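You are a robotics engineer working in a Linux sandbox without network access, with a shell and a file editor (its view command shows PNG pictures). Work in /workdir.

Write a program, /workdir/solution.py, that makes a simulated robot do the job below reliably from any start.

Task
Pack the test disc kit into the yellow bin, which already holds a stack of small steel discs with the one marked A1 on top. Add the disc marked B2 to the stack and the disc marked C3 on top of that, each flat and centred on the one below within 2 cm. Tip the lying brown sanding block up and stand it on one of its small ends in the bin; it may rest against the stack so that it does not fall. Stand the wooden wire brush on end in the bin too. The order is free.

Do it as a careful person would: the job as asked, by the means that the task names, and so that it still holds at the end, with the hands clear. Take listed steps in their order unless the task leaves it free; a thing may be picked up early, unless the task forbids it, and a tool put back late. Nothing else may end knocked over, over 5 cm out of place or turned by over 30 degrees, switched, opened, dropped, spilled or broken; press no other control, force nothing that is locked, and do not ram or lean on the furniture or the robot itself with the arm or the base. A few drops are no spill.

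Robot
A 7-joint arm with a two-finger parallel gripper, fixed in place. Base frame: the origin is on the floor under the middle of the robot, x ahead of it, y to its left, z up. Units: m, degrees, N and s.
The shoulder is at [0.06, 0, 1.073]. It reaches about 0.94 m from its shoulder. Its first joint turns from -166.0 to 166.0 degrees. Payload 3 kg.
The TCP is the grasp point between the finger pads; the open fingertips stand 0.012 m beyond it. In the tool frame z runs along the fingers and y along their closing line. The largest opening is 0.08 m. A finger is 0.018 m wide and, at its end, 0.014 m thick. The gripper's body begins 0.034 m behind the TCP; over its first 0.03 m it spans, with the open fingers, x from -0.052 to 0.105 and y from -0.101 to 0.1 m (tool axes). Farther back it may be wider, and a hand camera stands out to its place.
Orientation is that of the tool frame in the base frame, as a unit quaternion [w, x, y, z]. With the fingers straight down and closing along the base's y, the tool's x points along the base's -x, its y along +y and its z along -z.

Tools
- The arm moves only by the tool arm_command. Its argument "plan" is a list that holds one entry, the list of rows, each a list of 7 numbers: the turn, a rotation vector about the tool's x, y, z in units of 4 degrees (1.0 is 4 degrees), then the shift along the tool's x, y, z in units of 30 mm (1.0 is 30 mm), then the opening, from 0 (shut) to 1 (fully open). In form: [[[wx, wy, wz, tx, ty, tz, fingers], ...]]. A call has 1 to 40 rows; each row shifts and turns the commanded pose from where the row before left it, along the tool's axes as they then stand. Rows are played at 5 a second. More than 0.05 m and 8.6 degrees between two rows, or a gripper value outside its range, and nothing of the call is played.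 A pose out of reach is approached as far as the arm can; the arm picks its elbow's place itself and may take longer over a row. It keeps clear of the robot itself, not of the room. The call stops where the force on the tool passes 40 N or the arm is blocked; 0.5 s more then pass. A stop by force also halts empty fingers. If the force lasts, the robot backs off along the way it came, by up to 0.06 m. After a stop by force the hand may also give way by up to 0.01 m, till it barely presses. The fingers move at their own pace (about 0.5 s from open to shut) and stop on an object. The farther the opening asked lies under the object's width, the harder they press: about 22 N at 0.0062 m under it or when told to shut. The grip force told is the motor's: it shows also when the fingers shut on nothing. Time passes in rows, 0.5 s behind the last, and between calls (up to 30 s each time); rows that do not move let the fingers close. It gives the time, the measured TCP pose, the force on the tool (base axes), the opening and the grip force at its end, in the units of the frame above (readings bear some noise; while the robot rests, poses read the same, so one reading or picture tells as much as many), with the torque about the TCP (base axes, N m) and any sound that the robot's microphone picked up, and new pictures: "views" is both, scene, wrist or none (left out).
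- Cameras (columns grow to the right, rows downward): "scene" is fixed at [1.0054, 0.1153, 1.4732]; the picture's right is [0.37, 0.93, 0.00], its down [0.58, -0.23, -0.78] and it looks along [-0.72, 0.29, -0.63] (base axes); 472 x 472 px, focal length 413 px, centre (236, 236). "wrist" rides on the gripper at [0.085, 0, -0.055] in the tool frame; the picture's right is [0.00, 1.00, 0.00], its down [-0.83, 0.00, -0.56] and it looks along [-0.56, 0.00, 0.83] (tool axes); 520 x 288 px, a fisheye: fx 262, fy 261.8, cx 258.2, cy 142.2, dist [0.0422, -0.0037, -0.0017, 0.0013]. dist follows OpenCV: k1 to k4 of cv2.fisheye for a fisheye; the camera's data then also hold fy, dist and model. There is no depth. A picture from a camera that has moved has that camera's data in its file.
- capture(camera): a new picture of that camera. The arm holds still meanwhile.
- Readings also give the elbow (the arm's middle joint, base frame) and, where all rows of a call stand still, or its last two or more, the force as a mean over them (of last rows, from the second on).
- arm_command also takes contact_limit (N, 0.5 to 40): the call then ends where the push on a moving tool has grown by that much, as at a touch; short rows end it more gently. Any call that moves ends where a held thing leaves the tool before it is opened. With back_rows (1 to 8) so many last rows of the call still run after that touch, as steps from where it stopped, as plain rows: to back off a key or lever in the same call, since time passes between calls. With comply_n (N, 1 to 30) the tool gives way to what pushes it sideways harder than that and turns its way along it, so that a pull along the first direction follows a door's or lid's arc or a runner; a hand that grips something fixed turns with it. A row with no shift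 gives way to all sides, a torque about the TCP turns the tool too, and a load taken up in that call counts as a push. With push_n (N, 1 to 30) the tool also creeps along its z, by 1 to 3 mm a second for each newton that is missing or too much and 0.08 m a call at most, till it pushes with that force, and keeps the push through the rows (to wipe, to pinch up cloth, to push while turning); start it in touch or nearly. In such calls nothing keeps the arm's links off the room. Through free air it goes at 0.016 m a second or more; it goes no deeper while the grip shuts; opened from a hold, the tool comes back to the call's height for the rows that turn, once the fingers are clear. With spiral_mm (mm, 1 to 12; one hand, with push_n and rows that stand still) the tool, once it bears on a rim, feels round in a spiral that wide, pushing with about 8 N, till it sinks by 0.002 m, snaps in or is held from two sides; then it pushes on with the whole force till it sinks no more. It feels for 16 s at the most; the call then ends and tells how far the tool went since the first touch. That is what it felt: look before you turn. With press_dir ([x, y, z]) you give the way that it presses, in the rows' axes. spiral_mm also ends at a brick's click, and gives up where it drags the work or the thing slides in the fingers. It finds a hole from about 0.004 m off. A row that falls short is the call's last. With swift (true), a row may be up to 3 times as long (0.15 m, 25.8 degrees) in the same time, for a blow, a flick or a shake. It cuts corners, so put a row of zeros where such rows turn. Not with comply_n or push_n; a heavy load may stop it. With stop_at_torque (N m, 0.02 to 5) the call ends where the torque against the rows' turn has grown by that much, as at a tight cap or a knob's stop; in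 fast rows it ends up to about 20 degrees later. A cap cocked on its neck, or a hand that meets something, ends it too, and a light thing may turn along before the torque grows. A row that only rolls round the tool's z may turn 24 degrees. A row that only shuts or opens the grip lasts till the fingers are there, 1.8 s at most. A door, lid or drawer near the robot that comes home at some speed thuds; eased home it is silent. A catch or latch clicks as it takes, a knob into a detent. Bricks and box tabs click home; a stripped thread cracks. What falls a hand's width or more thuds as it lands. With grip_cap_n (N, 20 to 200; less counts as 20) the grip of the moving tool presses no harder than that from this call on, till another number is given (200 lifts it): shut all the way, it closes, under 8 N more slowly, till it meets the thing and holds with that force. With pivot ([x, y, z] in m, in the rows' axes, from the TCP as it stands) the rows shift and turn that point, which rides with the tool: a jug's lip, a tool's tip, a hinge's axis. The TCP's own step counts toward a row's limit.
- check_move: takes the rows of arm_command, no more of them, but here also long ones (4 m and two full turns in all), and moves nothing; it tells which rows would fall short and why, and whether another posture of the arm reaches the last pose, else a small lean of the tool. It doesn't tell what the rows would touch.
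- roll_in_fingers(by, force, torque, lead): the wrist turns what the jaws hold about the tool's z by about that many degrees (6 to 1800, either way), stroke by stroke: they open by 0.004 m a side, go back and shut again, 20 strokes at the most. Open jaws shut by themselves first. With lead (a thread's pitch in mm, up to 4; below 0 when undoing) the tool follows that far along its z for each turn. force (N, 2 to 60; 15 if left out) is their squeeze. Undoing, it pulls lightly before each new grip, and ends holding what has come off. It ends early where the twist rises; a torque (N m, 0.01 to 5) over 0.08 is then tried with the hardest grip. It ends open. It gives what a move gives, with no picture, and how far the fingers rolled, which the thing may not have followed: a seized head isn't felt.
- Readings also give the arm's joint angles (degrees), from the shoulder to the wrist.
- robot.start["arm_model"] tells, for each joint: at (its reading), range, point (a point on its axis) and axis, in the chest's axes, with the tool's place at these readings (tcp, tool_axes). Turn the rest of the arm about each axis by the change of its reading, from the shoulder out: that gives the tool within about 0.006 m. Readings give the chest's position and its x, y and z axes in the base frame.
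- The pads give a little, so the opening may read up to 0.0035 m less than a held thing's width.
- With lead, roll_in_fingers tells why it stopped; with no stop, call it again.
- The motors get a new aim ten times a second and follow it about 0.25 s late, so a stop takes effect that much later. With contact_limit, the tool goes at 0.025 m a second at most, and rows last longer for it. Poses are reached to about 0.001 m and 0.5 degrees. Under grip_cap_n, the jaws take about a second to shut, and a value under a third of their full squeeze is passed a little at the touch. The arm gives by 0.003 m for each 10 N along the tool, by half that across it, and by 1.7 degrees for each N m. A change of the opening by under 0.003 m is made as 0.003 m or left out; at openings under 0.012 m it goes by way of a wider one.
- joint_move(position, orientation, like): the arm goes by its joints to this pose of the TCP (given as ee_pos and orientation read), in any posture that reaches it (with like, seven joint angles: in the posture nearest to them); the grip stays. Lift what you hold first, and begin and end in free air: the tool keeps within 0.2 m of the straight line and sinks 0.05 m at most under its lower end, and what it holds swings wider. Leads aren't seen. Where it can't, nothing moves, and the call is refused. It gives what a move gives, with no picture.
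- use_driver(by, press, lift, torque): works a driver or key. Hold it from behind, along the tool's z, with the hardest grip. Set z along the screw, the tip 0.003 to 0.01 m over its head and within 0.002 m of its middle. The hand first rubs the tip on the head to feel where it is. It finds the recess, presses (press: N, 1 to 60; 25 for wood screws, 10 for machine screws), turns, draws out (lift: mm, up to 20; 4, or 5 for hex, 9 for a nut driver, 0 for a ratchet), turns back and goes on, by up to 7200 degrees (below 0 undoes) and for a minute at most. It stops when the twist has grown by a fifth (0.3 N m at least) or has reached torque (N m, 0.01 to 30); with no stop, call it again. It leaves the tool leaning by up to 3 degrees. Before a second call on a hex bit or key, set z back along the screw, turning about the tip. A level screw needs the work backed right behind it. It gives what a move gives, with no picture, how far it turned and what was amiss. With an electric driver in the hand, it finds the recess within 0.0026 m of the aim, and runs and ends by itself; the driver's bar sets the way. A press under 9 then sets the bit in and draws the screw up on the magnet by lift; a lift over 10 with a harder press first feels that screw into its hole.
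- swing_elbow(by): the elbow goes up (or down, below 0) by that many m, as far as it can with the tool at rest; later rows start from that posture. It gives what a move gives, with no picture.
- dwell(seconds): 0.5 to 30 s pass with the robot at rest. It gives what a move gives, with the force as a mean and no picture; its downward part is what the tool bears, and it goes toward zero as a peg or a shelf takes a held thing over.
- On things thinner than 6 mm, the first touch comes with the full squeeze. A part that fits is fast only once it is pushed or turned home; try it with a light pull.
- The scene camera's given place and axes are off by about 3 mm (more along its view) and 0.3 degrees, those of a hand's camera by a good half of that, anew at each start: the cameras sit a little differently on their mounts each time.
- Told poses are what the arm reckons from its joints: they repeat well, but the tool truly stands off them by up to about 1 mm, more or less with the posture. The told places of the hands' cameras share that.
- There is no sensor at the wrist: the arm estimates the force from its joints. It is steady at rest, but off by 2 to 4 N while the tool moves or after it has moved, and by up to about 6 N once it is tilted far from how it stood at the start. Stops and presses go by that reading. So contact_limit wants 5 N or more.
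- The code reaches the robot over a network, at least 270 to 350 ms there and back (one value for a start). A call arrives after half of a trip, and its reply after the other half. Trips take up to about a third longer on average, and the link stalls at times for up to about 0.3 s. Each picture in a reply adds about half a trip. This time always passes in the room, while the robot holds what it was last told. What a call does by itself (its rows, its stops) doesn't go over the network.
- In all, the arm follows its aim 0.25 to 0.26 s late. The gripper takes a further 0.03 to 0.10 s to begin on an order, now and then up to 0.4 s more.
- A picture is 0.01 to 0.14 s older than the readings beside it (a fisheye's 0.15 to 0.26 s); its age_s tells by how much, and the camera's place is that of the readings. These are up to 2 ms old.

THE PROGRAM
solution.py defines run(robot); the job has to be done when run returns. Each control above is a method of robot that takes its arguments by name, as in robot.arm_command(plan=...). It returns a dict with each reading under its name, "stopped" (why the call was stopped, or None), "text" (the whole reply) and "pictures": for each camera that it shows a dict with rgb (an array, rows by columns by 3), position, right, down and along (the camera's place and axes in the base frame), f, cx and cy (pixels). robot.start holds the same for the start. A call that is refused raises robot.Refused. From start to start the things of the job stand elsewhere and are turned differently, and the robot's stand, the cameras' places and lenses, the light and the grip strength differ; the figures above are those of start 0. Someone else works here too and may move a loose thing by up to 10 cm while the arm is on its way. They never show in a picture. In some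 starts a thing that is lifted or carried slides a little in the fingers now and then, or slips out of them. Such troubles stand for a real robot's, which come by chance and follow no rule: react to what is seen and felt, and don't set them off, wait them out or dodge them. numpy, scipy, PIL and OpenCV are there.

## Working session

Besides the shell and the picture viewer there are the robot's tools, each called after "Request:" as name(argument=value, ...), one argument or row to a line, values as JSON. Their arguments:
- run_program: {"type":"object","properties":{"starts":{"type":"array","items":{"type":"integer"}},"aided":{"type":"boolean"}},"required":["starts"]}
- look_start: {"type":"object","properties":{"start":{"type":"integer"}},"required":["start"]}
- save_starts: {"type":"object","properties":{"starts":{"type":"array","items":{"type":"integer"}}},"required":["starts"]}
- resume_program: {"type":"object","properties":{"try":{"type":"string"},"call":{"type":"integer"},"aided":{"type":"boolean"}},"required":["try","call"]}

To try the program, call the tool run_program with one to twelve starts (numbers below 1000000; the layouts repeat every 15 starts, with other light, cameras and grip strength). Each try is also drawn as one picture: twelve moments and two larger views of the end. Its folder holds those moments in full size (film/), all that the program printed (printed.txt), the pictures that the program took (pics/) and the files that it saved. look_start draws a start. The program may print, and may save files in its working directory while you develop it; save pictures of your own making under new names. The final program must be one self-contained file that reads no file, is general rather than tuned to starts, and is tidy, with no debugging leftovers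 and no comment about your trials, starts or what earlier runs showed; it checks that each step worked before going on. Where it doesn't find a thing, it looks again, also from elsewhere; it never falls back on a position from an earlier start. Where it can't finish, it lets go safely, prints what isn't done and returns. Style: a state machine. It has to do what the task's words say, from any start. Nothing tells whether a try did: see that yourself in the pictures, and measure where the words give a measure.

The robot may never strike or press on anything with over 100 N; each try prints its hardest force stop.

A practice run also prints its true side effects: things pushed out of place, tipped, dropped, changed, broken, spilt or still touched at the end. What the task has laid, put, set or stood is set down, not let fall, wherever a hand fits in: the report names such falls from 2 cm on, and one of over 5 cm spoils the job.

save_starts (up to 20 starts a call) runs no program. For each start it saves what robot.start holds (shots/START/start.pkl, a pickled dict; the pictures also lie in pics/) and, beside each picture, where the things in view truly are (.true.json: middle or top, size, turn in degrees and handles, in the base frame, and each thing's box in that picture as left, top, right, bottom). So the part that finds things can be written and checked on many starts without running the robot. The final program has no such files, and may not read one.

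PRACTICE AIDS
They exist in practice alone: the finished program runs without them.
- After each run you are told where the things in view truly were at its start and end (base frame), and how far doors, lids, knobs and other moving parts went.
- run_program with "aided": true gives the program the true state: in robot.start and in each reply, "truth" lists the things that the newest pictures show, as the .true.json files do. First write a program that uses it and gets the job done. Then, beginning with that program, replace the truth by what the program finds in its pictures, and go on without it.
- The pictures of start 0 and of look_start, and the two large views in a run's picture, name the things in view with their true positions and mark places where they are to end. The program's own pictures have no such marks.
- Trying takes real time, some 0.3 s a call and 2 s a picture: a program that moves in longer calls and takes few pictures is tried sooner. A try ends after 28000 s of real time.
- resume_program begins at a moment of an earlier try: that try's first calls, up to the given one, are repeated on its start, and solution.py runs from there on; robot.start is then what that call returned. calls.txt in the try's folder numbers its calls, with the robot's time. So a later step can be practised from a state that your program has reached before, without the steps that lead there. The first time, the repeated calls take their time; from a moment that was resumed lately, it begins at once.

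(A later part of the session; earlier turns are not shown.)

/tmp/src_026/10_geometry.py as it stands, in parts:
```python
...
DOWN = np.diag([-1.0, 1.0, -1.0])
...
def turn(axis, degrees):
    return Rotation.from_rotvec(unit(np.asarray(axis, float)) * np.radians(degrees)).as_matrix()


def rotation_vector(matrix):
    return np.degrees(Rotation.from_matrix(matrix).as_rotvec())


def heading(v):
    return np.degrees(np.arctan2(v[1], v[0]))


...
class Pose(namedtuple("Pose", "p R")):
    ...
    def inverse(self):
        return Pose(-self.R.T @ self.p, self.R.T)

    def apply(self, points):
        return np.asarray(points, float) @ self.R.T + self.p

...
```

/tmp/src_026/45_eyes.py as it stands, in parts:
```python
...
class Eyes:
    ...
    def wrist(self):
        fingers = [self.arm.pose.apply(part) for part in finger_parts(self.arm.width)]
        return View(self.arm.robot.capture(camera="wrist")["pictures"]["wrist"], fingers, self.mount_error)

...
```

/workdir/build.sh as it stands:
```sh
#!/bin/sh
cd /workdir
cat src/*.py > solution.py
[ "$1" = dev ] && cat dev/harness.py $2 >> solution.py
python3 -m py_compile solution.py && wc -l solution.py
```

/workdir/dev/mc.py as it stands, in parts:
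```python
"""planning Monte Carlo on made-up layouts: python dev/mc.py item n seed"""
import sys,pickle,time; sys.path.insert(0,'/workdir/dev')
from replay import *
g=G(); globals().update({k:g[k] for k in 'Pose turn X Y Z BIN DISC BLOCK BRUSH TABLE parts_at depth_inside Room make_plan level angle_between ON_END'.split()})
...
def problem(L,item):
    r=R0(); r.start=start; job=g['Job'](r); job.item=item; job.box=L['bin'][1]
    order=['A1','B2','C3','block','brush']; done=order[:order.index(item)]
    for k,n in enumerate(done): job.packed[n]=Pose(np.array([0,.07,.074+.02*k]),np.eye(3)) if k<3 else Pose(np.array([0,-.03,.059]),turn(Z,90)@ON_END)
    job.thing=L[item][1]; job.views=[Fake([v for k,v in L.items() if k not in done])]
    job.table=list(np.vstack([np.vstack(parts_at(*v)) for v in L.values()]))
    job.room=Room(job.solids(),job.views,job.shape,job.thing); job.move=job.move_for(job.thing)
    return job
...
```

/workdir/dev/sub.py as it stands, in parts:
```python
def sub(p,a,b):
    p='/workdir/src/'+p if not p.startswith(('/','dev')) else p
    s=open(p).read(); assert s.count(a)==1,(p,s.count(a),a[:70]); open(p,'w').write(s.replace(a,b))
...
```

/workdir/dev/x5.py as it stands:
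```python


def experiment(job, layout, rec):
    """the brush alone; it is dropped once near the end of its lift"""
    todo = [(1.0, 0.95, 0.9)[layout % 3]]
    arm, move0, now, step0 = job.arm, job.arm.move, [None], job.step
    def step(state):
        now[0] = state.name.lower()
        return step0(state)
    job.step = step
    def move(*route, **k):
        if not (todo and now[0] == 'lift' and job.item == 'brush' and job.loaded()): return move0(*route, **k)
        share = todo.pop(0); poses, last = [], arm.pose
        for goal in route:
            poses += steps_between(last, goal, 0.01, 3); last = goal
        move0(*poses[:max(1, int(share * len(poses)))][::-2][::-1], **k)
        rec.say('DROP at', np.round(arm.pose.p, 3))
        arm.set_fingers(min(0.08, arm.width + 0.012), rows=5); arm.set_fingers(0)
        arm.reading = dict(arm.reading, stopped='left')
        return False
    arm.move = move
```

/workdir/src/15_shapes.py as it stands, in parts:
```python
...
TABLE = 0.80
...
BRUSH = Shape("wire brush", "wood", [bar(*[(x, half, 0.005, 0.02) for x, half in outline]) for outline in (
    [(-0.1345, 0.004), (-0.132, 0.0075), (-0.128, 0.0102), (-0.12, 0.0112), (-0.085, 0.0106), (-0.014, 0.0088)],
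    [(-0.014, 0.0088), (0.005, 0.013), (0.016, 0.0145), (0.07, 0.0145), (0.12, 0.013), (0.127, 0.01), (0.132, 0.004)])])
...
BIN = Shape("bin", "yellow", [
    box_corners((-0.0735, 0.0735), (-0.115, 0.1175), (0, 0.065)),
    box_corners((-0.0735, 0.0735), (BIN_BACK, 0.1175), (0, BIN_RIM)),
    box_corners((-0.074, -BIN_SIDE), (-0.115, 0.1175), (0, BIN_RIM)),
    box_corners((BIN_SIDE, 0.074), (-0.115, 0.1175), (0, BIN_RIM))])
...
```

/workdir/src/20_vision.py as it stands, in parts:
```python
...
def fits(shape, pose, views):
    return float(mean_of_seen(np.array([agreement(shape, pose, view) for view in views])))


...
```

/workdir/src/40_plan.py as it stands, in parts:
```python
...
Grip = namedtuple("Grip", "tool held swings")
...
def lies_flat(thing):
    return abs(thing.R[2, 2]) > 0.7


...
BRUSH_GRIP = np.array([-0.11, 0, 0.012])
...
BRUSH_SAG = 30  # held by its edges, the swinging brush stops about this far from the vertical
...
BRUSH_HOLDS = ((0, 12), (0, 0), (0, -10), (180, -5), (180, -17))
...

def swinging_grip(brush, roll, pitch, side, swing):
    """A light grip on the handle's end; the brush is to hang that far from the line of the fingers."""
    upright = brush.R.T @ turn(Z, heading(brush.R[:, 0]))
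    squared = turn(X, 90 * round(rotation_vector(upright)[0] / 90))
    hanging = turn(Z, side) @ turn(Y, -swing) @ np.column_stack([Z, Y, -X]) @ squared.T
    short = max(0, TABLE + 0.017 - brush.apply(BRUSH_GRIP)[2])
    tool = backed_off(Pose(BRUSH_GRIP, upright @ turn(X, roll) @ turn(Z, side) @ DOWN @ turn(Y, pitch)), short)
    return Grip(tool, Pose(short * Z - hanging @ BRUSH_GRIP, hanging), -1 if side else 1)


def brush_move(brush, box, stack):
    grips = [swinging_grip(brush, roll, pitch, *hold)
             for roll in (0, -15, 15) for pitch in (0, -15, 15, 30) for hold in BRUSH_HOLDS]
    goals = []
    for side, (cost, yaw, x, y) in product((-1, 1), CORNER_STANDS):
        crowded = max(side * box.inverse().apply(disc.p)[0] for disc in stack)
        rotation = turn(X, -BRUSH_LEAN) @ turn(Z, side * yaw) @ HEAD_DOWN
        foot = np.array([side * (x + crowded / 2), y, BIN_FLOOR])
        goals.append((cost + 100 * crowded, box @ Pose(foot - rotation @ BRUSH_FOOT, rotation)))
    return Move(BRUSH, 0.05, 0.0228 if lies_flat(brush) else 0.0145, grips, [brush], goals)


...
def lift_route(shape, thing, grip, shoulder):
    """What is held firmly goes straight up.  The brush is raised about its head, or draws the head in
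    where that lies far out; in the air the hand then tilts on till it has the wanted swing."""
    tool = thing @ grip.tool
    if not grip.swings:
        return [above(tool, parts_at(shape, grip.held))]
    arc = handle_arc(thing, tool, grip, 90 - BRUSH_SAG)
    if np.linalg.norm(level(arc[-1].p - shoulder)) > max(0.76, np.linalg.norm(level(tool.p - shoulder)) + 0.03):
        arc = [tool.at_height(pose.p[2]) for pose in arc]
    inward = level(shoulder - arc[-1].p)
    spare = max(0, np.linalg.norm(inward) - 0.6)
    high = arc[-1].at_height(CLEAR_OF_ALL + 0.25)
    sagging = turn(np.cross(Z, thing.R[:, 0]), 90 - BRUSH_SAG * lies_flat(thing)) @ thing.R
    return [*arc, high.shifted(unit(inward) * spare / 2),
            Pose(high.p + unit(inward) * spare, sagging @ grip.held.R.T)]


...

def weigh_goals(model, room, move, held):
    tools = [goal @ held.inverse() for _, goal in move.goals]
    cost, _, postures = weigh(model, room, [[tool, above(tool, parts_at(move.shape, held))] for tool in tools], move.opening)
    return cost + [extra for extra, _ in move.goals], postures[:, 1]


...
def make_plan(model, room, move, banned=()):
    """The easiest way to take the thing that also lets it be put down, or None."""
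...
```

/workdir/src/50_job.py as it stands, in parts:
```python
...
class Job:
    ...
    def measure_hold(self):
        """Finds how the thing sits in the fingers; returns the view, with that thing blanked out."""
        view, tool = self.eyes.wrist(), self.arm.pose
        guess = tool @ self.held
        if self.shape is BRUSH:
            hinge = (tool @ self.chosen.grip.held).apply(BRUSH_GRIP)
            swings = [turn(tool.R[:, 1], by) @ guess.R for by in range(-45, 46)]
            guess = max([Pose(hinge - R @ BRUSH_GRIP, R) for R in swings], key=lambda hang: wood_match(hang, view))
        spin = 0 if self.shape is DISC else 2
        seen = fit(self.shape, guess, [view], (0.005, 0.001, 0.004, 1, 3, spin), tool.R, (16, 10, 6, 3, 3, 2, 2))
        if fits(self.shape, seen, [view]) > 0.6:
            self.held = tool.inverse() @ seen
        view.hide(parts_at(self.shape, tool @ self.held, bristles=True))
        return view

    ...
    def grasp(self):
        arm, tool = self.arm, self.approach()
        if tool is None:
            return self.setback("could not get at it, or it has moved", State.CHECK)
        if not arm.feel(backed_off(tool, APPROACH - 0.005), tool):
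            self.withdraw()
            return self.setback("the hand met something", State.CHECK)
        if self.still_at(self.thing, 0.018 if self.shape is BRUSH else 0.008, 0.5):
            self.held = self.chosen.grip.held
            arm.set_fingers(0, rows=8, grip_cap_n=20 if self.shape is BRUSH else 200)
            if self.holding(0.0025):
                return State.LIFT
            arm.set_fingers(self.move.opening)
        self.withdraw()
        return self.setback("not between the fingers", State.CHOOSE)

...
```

View /tmp/a.png

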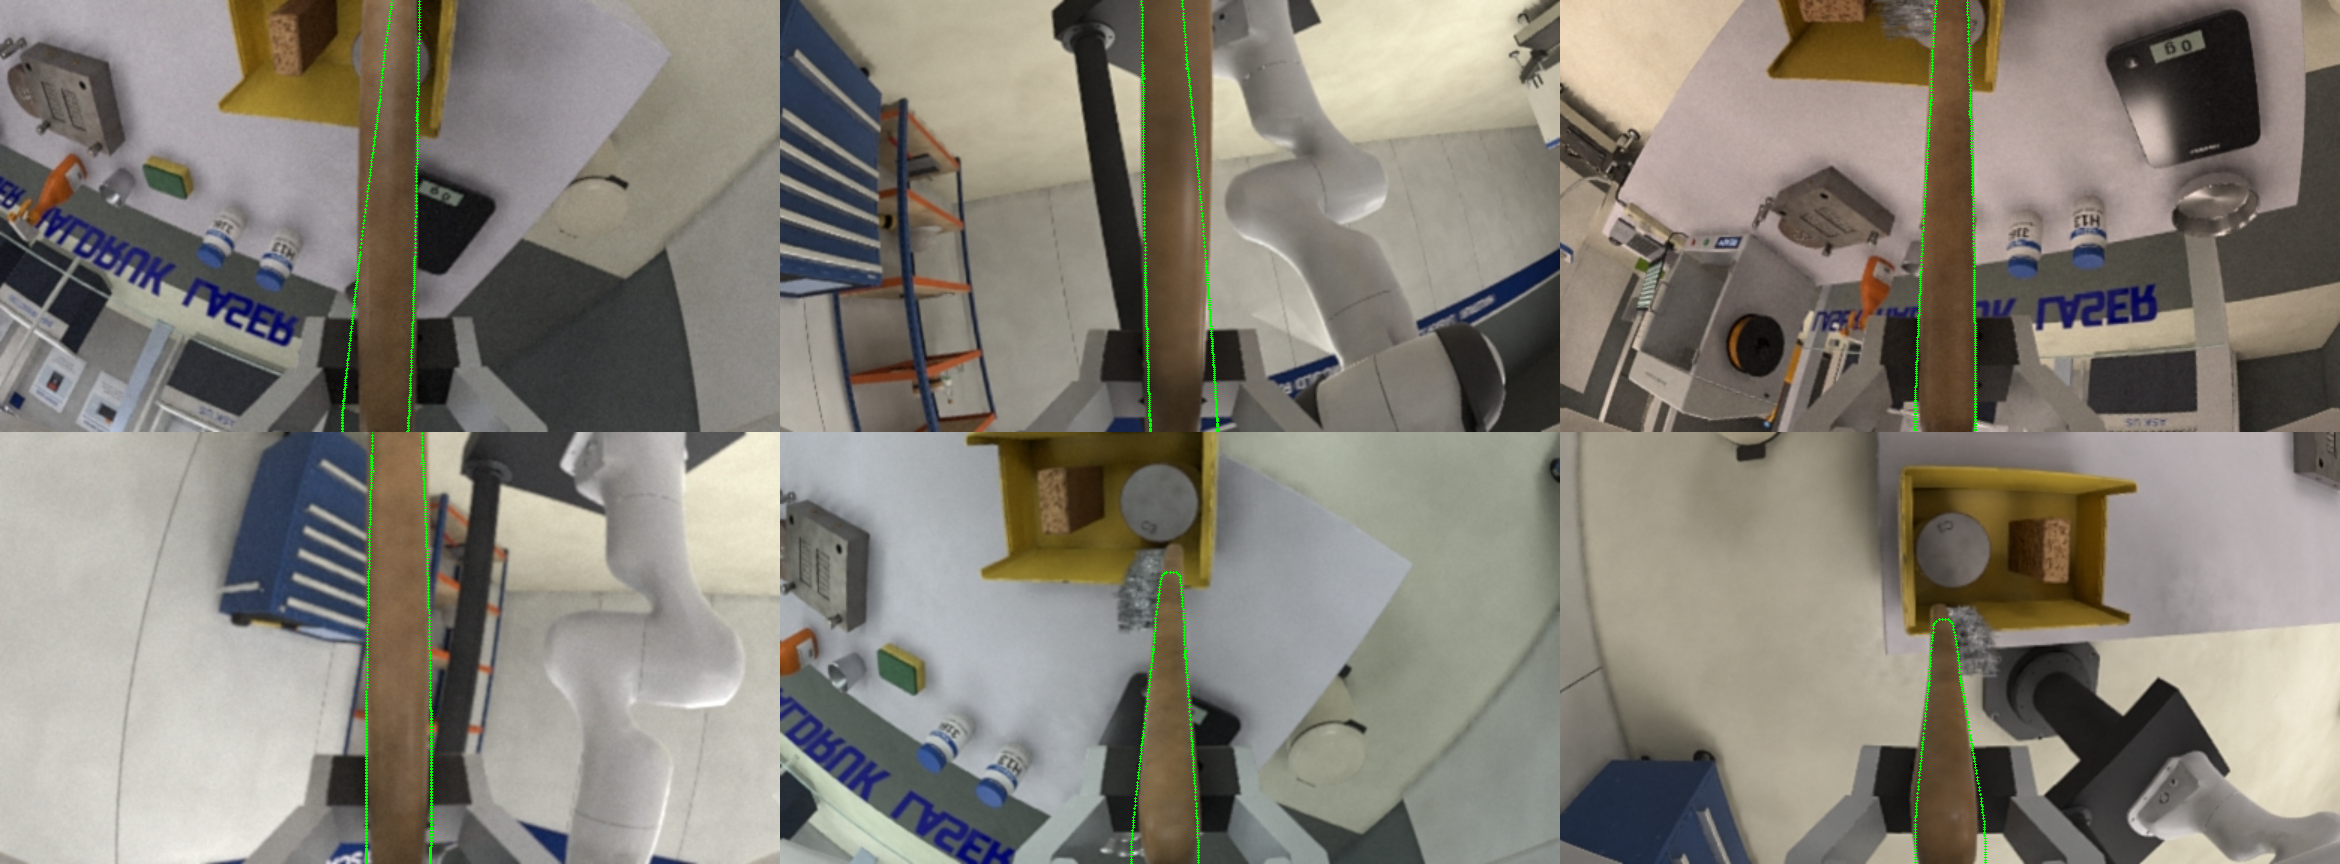

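```bash
cd /workdir; export OMP_NUM_THREADS=1; cp -r src /tmp/src_029; cat > /tmp/e.py <<'E'
import sys; sys.path.insert(0,'/workdir/dev')
from sub import sub
P='/workdir/src/40_plan.py'; J='/workdir/src/50_job.py'
sub(P,'''def swinging_grip(brush, roll, pitch, side, swing):
    """A light grip on the handle's end; the brush is to hang that far from the line of the fingers."""
    upright = brush.R.T @ turn(Z, heading(brush.R[:, 0]))
    squared = turn(X, 90 * round(rotation_vector(upright)[0] / 90))
''','''def upright_axes(brush):
    """Level axes along a lying brush, in its frame: as it lies, and as the fingers will square it."""
    upright = brush.R.T @ turn(Z, heading(brush.R[:, 0]))
    return upright, turn(X, 90 * round(rotation_vector(upright)[0] / 90))


def side_grip(brush, lean, side):
    """A brush on its side does not swing freely: it is held firmly and the hand makes the quarter turn."""
    tool, gripped = [Pose(np.array([-0.08, 0, 0.0125]) + 0.005 * axes[:, 2], axes @ turn(Y, -lean) @ turn(Z, side) @ DOWN)
                     for axes in upright_axes(brush)]
    return Grip(tool, gripped.inverse(), 0)


def swinging_grip(brush, roll, pitch, side, swing):
    """A light grip on the handle's end; the brush is to hang that far from the line of the fingers."""
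    upright, squared = upright_axes(brush)
''')
sub(P,'''    grips = [swinging_grip(brush, roll, pitch, *hold)
             for roll in (0, -15, 15) for pitch in (0, -15, 15, 30) for hold in BRUSH_HOLDS]
''','''    if lies_flat(brush):
        grips = [swinging_grip(brush, roll, pitch, *hold)
                 for roll in (0, -15, 15) for pitch in (0, -15, 15, 30) for hold in BRUSH_HOLDS]
    else:
        grips = [side_grip(brush, lean, side) for lean, side in ((50, 180), (40, 180), (28, 180), (15, 180), (20, 0))]
''')
sub(P,"90 - BRUSH_SAG * lies_flat(thing))","90 - BRUSH_SAG)")
E
python /tmp/e.py; cat > /tmp/mc2.py <<'E'
import sys; sys.path.insert(0,'/workdir/dev')
from mc import *
B = [(.11, .67), (.31, .47), (.25, .55), (.26, .47), (.23, .45), (.18, .51), (.18, .53), (.16, .53), (.24, .59), (.49, .36), (.07, .67), (.22, .40), (.24, .52), (.26, .49), (.29, .44)]
yaw = [179, 60, -125, 55, 45, -48, -158, 142, -105, -40, 45, 10, -138, 69, -176]
for k in range(15):
  for roll in (-83,83):
    L={'bin':(BIN,Pose(np.array([*B[k],TABLE]),turn(Z,yaw[k])))}; ok=[]
    for y in range(0,360,45):
        L['brush']=(BRUSH,Pose(np.array([.55,.35 if k!=9 else 0,TABLE+.013]),turn(Z,y)@turn(X,roll))); job=problem(L,'brush')
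        p=make_plan(job.arm.model,job.room,job.move); ok.append('-' if not p else str([a is p.grip for a in job.move.grips].index(True)))
    print(k,roll,''.join(ok),[round(float(g['weigh_goals'](job.arm.model,job.room,job.move,a.held)[0].min()),1) for a in job.move.grips])
E
python /tmp/mc2.py
```

```text
0 -83 444444-4 [inf, inf, inf, inf, 0.7]
0 83 34443333 [0.4, 0.5, 0.7, 0.8, 0.7]
1 -83 -444442- [0.5, 0.6, 0.9, 2.0, 0.9]
1 83 -40044-- [0.6, 1.1, inf, inf, 1.1]
2 -83 44114422 [1.1, 1.1, 1.6, inf, 1.7]
2 83 1101--22 [0.7, 0.8, 1.0, inf, inf]
3 -83 44444422 [0.5, 0.6, 0.9, 1.9, 0.8]
3 83 44004414 [0.5, 1.1, inf, inf, 0.8]
4 -83 44444422 [0.5, 0.6, 0.9, 1.9, 0.8]
4 83 44444414 [0.6, 1.1, inf, inf, 0.8]
5 -83 34003333 [0.4, 0.5, 0.7, 0.8, 0.8]
5 83 444444-4 [inf, inf, inf, inf, 0.8]
6 -83 444444-4 [1.0, 1.3, inf, inf, 0.8]
6 83 44443333 [0.5, 0.6, 0.7, 0.8, 0.7]
7 -83 444444-4 [inf, inf, inf, inf, 0.7]
7 83 04003330 [0.5, 0.6, 0.9, 1.0, 0.9]
8 -83 04003321 [0.6, 0.7, 0.9, 1.3, 1.2]
8 83 -------- [inf, inf, inf, inf, inf]
9 -83 44111122 [0.5, 0.6, 0.9, 1.1, 0.8]
9 83 44444010 [0.8, 1.0, 1.3, 1.5, 0.7]
10 -83 -------- [inf, inf, inf, inf, inf]
10 83 04444410 [0.5, 0.7, 1.3, inf, 0.7]
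11 -83 24413333 [0.4, 0.5, 0.7, 0.8, 0.7]
11 83 14444414 [0.9, 1.4, inf, inf, 0.7]
12 -83 44004333 [1.0, 1.2, 1.2, 1.4, 1.2]
12 83 44444422 [0.6, 0.7, 1.0, 2.1, 0.8]
13 -83 24444422 [0.5, 0.6, 0.9, 1.9, 0.9]
13 83 44004414 [0.6, 1.2, inf, inf, 1.2]
14 -83 --4444-4 [0.9, 1.2, inf, inf, 1.1]
14 83 34444333 [0.5, 0.6, 0.7, 0.8, 0.7]
```

```bash
cd /workdir; cat > /tmp/e.py <<'E'
import sys; sys.path.insert(0,'/workdir/dev')
from sub import sub
J='/workdir/src/50_job.py'
sub(J,"grip_cap_n=20 if self.shape is BRUSH else 200","grip_cap_n=20 if self.chosen.grip.swings else 200")
sub(J,'''        """Finds how the thing sits in the fingers; returns the view, with that thing blanked out."""
        view, tool = self.eyes.wrist(), self.arm.pose
        guess = tool @ self.held
        if self.shape is BRUSH:
            hinge = (tool @ self.chosen.grip.held).apply(BRUSH_GRIP)
''','''        """Finds how the thing sits in the fingers (but for a firmly held brush, whose head is out of
        view); returns the view, with that thing blanked out."""
        view, tool, grip = self.eyes.wrist(), self.arm.pose, self.chosen.grip
        guess = tool @ self.held
        if grip.swings:
            hinge = (tool @ grip.held).apply(BRUSH_GRIP)
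''')
sub(J,"        if fits(self.shape, seen, [view]) > 0.6:\n            self.held","        if fits(self.shape, seen, [view]) > 0.6 and (grip.swings or self.shape is not BRUSH):\n            self.held")
E
python /tmp/e.py; ./build.sh dev dev/x5.py
```

```text
1547 solution.py
```

Request:
run_program(
  starts=[1,3,4,5,10,11,13,14],
  aided=true,
)

```text
start 1: the program ran to its end; ended at 355 s after 180 calls; force stops 0; side effects: none; picture: runs/030_start1/film.png
truly, at the start (base frame, m): steel test disc middle [0.553, 0.393, 0.81], turned -88.0 degrees; steel test disc middle [0.246, 0.505, 0.874], turned -30.0 degrees; steel test disc middle [0.42, 0.593, 0.81], turned -101.0 degrees; sanding block middle [0.427, 0.273, 0.815], turned 175.0 degrees; parts bin middle [0.307, 0.47, 0.862], turned 60.0 degrees; wire brush middle [0.643, 0.569, 0.82], turned 143.0 degrees; steel test disc middle [0.246, 0.505, 0.854], turned -30.0 degrees; steel test disc middle [0.247, 0.505, 0.834], turned -30.0 degrees; steel test disc middle [0.247, 0.505, 0.814], turned -30.0 degrees
truly, at the end (base frame, m): steel test disc middle [0.245, 0.505, 0.894], turned -89.0 degrees; steel test disc middle [0.246, 0.505, 0.874], turned -30.0 degrees; steel test disc middle [0.246, 0.505, 0.914], turned 169.0 degrees; sanding block middle [0.333, 0.454, 0.859], turned -33.0 degrees; parts bin middle [0.307, 0.47, 0.862], turned 60.0 degrees; wire brush middle [0.246, 0.565, 0.937], turned -28.0 degrees; steel test disc middle [0.246, 0.505, 0.854], turned -30.0 degrees; steel test disc middle [0.247, 0.505, 0.834], turned -30.0 degrees; steel test disc middle [0.247, 0.505, 0.814], turned -30.0 degrees; kitchen scale tare button middle [0.36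, 0.707, 0.819], slid to -0.0 (shut 0.0, open 0.002); kitchen scale middle [0.382, 0.806, 0.809], turned -45.0 degrees
truly, parts that move: kitchen scale tare button slides from 0 (shut) to 2 (open) mm: -0 at the start, -0 to -0 on the way, -0 at the end; mould cleaner bottle trigger turns from 0 (shut) to 20 (open) degrees: -0 at the start, -0 to -0 on the way, -0 at the end
brush: slipped out of the fingers
packed ['A1', 'B2', 'C3', 'block', 'brush']

start 3: the program ran to its end; ended at 312 s after 166 calls; force stops 0; side effects: wire brush was dropped, not set down; picture: runs/030_start3/film.png
truly, at the start (base frame, m): steel test disc middle [0.561, 0.408, 0.81], turned -159.0 degrees; steel test disc middle [0.207, 0.51, 0.874], turned -35.0 degrees; steel test disc middle [0.388, 0.578, 0.81], turned -82.0 degrees; sanding block middle [0.527, 0.166, 0.815], turned -8.0 degrees; parts bin middle [0.264, 0.47, 0.862], turned 55.0 degrees; wire brush middle [0.555, 0.527, 0.82], turned -42.0 degrees
truly, at the end (base frame, m): steel test disc middle [0.207, 0.51, 0.894], turned -113.0 degrees; steel test disc middle [0.207, 0.51, 0.874], turned -35.0 degrees; steel test disc middle [0.208, 0.51, 0.914], turned -142.0 degrees; sanding block middle [0.289, 0.451, 0.859], turned -35.0 degrees; parts bin middle [0.264, 0.47, 0.862], turned 55.0 degrees; wire brush middle [0.418, 0.49, 0.82], turned -42.0 degrees; steel test disc middle [0.207, 0.51, 0.854], turned -35.0 degrees; steel test disc middle [0.207, 0.51, 0.834], turned -35.0 degrees; kitchen scale tare button middle [0.254, 0.671, 0.819], slid to -0.0 (shut 0.0, open 0.002); lid middle [0.551, 0.75, 0.904], turned -57.0 degrees; steel test disc middle [0.207, 0.51, 0.814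], turned -35.0 degrees; lid middle [0.636, 0.665, 0.904], turned -37.0 degrees; kitchen scale middle [0.275, 0.771, 0.809], turned -45.0 degrees; tool steel powder jar middle [0.551, 0.75, 0.854], turned -57.0 degrees; stainless steel powder jar middle [0.636, 0.665, 0.854], turned -37.0 degrees; sponge middle [0.693, 0.524, 0.816]
truly, parts that move: kitchen scale tare button slides from 0 (shut) to 2 (open) mm: -0 at the start, -0 to -0 on the way, -0 at the end; mould cleaner bottle trigger turns from 0 (shut) to 20 (open) degrees: -0 at the start, -0 to -0 on the way, -0 at the end
brush: slipped out of the fingers
brush: no room for the hand
brush: no room for the hand
brush: no room for the hand
packed ['A1', 'B2', 'C3', 'block']

start 4: the program ran to its end; ended at 336 s after 177 calls; force stops 0; side effects: none; picture: runs/030_start4/film.png
truly, at the start (base frame, m): steel test disc middle [0.424, 0.241, 0.81], turned 3.0 degrees; steel test disc middle [0.184, 0.495, 0.874], turned -45.0 degrees; steel test disc middle [0.323, 0.549, 0.81], turned 83.0 degrees; sanding block middle [0.604, 0.157, 0.815], turned 5.0 degrees; parts bin middle [0.233, 0.445, 0.862], turned 45.0 degrees; wire brush middle [0.555, 0.527, 0.82], turned -42.0 degrees
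truly, at the end (base frame, m): steel test disc middle [0.184, 0.495, 0.894], turned -12.0 degrees; steel test disc middle [0.184, 0.495, 0.874], turned -45.0 degrees; steel test disc middle [0.183, 0.496, 0.914], turned -7.0 degrees; sanding block middle [0.256, 0.425, 0.859], turned -48.0 degrees; parts bin middle [0.233, 0.445, 0.862], turned 45.0 degrees; wire brush middle [0.198, 0.551, 0.937], turned -47.0 degrees; steel test disc middle [0.184, 0.495, 0.854], turned -45.0 degrees; steel test disc middle [0.184, 0.495, 0.834], turned -45.0 degrees; steel test disc middle [0.184, 0.495, 0.814], turned -45.0 degrees; kitchen scale tare button middle [0.254, 0.671, 0.819], slid to -0.0 (shut 0.0, open 0.002); lid middle [0.636, 0.665, 0.904], turned -37.0 degrees; kitchen scale middle [0.276, 0.771, 0.809], turned -45.0 degrees
truly, parts that move: kitchen scale tare button slides from 0 (shut) to 2 (open) mm: -0 at the start, -0 to -0 on the way, -0 at the end; mould cleaner bottle trigger turns from 0 (shut) to 20 (open) degrees: -0 at the start, -0 to -0 on the way, -0 at the end
brush: slipped out of the fingers
packed ['A1', 'B2', 'C3', 'block', 'brush']

start 5: the program ran to its end; ended at 390 s after 197 calls; force stops 0; side effects: none; picture: runs/030_start5/film.png
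truly, at the start (base frame, m): steel test disc middle [0.499, 0.301, 0.81], turned 52.0 degrees; steel test disc middle [0.238, 0.558, 0.874], turned -138.0 degrees; steel test disc middle [0.431, 0.727, 0.81], turned 37.0 degrees; sanding block middle [0.404, 0.182, 0.815], turned 95.0 degrees; parts bin middle [0.185, 0.512, 0.862], turned -48.0 degrees; wire brush middle [0.549, 0.472, 0.82], turned -45.0 degrees; steel test disc middle [0.238, 0.558, 0.854], turned -138.0 degrees; steel test disc middle [0.237, 0.558, 0.834], turned -138.0 degrees; steel test disc middle [0.237, 0.558, 0.814], turned -138.0 degrees
truly, at the end (base frame, m): steel test disc middle [0.237, 0.558, 0.894], turned 67.0 degrees; steel test disc middle [0.238, 0.558, 0.874], turned -138.0 degrees; steel test disc middle [0.238, 0.558, 0.914], turned 38.0 degrees; sanding block middle [0.161, 0.493, 0.859], turned 44.0 degrees; parts bin middle [0.185, 0.512, 0.862], turned -48.0 degrees; wire brush middle [0.227, 0.615, 0.937], turned -133.0 degrees; steel test disc middle [0.238, 0.558, 0.854], turned -138.0 degrees; steel test disc middle [0.237, 0.558, 0.834], turned -138.0 degrees; steel test disc middle [0.237, 0.558, 0.814], turned -138.0 degrees; kitchen scale tare button middle [0.254, 0.671, 0.819], slid to -0.0 (shut 0.0, open 0.002)
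truly, parts that move: kitchen scale tare button slides from 0 (shut) to 2 (open) mm: -0 at the start, -0 to -0 on the way, -0 at the end
block: could not get at it, or it has moved
brush: slipped out of the fingers
packed ['A1', 'B2', 'C3', 'block', 'brush']

start 10: the program ran to its end; ended at 469 s after 243 calls; force stops 0; side effects: none; picture: runs/030_start10/film.png
truly, at the start (base frame, m): steel test disc middle [0.506, 0.327, 0.81], turned -159.0 degrees; steel test disc middle [0.02, 0.717, 0.874], turned -45.0 degrees; steel test disc middle [0.303, 0.484, 0.81], turned 140.0 degrees; sanding block middle [0.44, 0.175, 0.815], turned 124.0 degrees; parts bin middle [0.069, 0.668, 0.862], turned 45.0 degrees; wire brush middle [0.486, 0.714, 0.82], turned -25.0 degrees
truly, at the end (base frame, m): steel test disc middle [0.02, 0.718, 0.894], turned -70.0 degrees; steel test disc middle [0.02, 0.717, 0.874], turned -45.0 degrees; steel test disc middle [0.019, 0.719, 0.914], turned 155.0 degrees; sanding block middle [0.091, 0.646, 0.859], turned -49.0 degrees; parts bin middle [0.069, 0.668, 0.862], turned 45.0 degrees; wire brush middle [0.036, 0.775, 0.937], turned -45.0 degrees; steel test disc middle [0.02, 0.717, 0.854], turned -45.0 degrees; steel test disc middle [0.02, 0.717, 0.834], turned -45.0 degrees; steel test disc middle [0.02, 0.717, 0.814], turned -45.0 degrees; kitchen scale tare button middle [0.254, 0.742, 0.819], slid to -0.0 (shut 0.0, open 0.002); kitchen scale middle [0.276, 0.841, 0.809], turned -45.0 degrees
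truly, parts that move: kitchen scale tare button slides from 0 (shut) to 2 (open) mm: -0 at the start, -0 to -0 on the way, -0 at the end
C3: could not get at it, or it has moved
brush: slipped out of the fingers
brush: no room for the hand
brush: drawn into the open
brush: drawn into the open
packed ['A1', 'B2', 'C3', 'block', 'brush']

start 11: the program ran to its end; ended at 383 s after 194 calls; force stops 0; side effects: none; picture: runs/030_start11/film.png
truly, at the start (base frame, m): steel test disc middle [0.504, 0.408, 0.81], turned 24.0 degrees; steel test disc middle [0.204, 0.465, 0.874], turned -80.0 degrees; steel test disc middle [0.408, 0.671, 0.81], turned -154.0 degrees; sanding block middle [0.566, 0.255, 0.815], turned -35.0 degrees; parts bin middle [0.216, 0.396, 0.862], turned 10.0 degrees; wire brush middle [0.543, 0.538, 0.82], turned -40.0 degrees; steel test disc middle [0.204, 0.465, 0.854], turned -80.0 degrees; steel test disc middle [0.204, 0.465, 0.834], turned -80.0 degrees; steel test disc middle [0.204, 0.465, 0.814], turned -80.0 degrees
truly, at the end (base frame, m): steel test disc middle [0.205, 0.466, 0.894], turned 39.0 degrees; steel test disc middle [0.204, 0.465, 0.874], turned -80.0 degrees; steel test disc middle [0.205, 0.467, 0.914], turned 176.0 degrees; sanding block middle [0.222, 0.367, 0.859], turned -71.0 degrees; parts bin middle [0.216, 0.396, 0.862], turned 10.0 degrees; wire brush middle [0.15, 0.486, 0.937], turned -81.0 degrees; steel test disc middle [0.204, 0.465, 0.854], turned -80.0 degrees; steel test disc middle [0.204, 0.465, 0.834], turned -80.0 degrees; steel test disc middle [0.204, 0.465, 0.814], turned -80.0 degrees; kitchen scale tare button middle [0.254, 0.671, 0.819], slid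 to -0.0 (shut 0.0, open 0.002)
truly, parts that move: kitchen scale tare button slides from 0 (shut) to 2 (open) mm: -0 at the start, -0 to -0 on the way, -0 at the end; mould cleaner bottle trigger turns from 0 (shut) to 20 (open) degrees: -0 at the start, -0 to -0 on the way, -0 at the end
brush: slipped out of the fingers
brush: could not get at it, or it has moved
packed ['A1', 'B2', 'C3', 'block', 'brush']

start 13: the program ran to its end; ended at 444 s after 214 calls; force stops 0; side effects: none; picture: runs/030_start13/film.png
truly, at the start (base frame, m): steel test disc middle [0.614, 0.43, 0.81], turned -111.0 degrees; steel test disc middle [0.198, 0.511, 0.874], turned -21.0 degrees; steel test disc middle [0.42, 0.684, 0.81], turned 121.0 degrees; sanding block middle [0.44, 0.342, 0.815], turned -95.0 degrees; parts bin middle [0.264, 0.486, 0.862], turned 69.0 degrees; wire brush middle [0.626, 0.598, 0.82], turned -42.0 degrees; steel test disc middle [0.198, 0.511, 0.854], turned -21.0 degrees; steel test disc middle [0.198, 0.511, 0.834], turned -21.0 degrees; steel test disc middle [0.198, 0.511, 0.814], turned -21.0 degrees
truly, at the end (base frame, m): steel test disc middle [0.197, 0.512, 0.894], turned -81.0 degrees; steel test disc middle [0.198, 0.511, 0.874], turned -21.0 degrees; steel test disc middle [0.197, 0.511, 0.914], turned 166.0 degrees; sanding block middle [0.292, 0.474, 0.859], turned 155.0 degrees; parts bin middle [0.263, 0.486, 0.862], turned 69.0 degrees; wire brush middle [0.154, 0.474, 0.937], turned -18.0 degrees; steel test disc middle [0.198, 0.511, 0.854], turned -21.0 degrees; steel test disc middle [0.198, 0.511, 0.834], turned -21.0 degrees; steel test disc middle [0.198, 0.511, 0.814], turned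 -21.0 degrees; kitchen scale tare button middle [0.324, 0.742, 0.819], slid to -0.0 (shut 0.0, open 0.002)
truly, parts that move: kitchen scale tare button slides from 0 (shut) to 2 (open) mm: -0 at the start, -0 to -0 on the way, -0 at the end
brush: slipped out of the fingers
brush: could not get at it
brush: could not get at it
packed ['A1', 'B2', 'C3', 'block', 'brush']

start 14: the program ran to its end; ended at 374 s after 195 calls; force stops 0; side effects: none; picture: runs/030_start14/film.png
truly, at the start (base frame, m): steel test disc middle [0.578, 0.421, 0.81], turned 74.0 degrees; steel test disc middle [0.3, 0.367, 0.874], turned 94.0 degrees; steel test disc middle [0.391, 0.658, 0.81], turned 60.0 degrees; sanding block middle [0.509, 0.309, 0.815], turned -148.0 degrees; parts bin middle [0.295, 0.436, 0.862], turned -176.0 degrees; wire brush middle [0.579, 0.537, 0.82], turned -45.0 degrees; steel test disc middle [0.3, 0.367, 0.854], turned 94.0 degrees; steel test disc middle [0.3, 0.367, 0.834], turned 94.0 degrees
truly, at the end (base frame, m): steel test disc middle [0.299, 0.367, 0.894], turned 74.0 degrees; steel test disc middle [0.3, 0.367, 0.874], turned 94.0 degrees; steel test disc middle [0.299, 0.367, 0.914], turned 31.0 degrees; sanding block middle [0.294, 0.468, 0.859], turned 97.0 degrees; parts bin middle [0.295, 0.436, 0.862], turned -176.0 degrees; wire brush middle [0.352, 0.34, 0.936], turned 97.0 degrees; steel test disc middle [0.3, 0.367, 0.854], turned 94.0 degrees; steel test disc middle [0.3, 0.367, 0.834], turned 94.0 degrees; steel test disc middle [0.3, 0.367, 0.814], turned 94.0 degrees
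truly, parts that move: kitchen scale tare button slides from 0 (shut) to 2 (open) mm: -0 at the start, -0 to -0 on the way, -0 at the end
brush: slipped out of the fingers
brush: not between the fingers
packed ['A1', 'B2', 'C3', 'block', 'brush']
```

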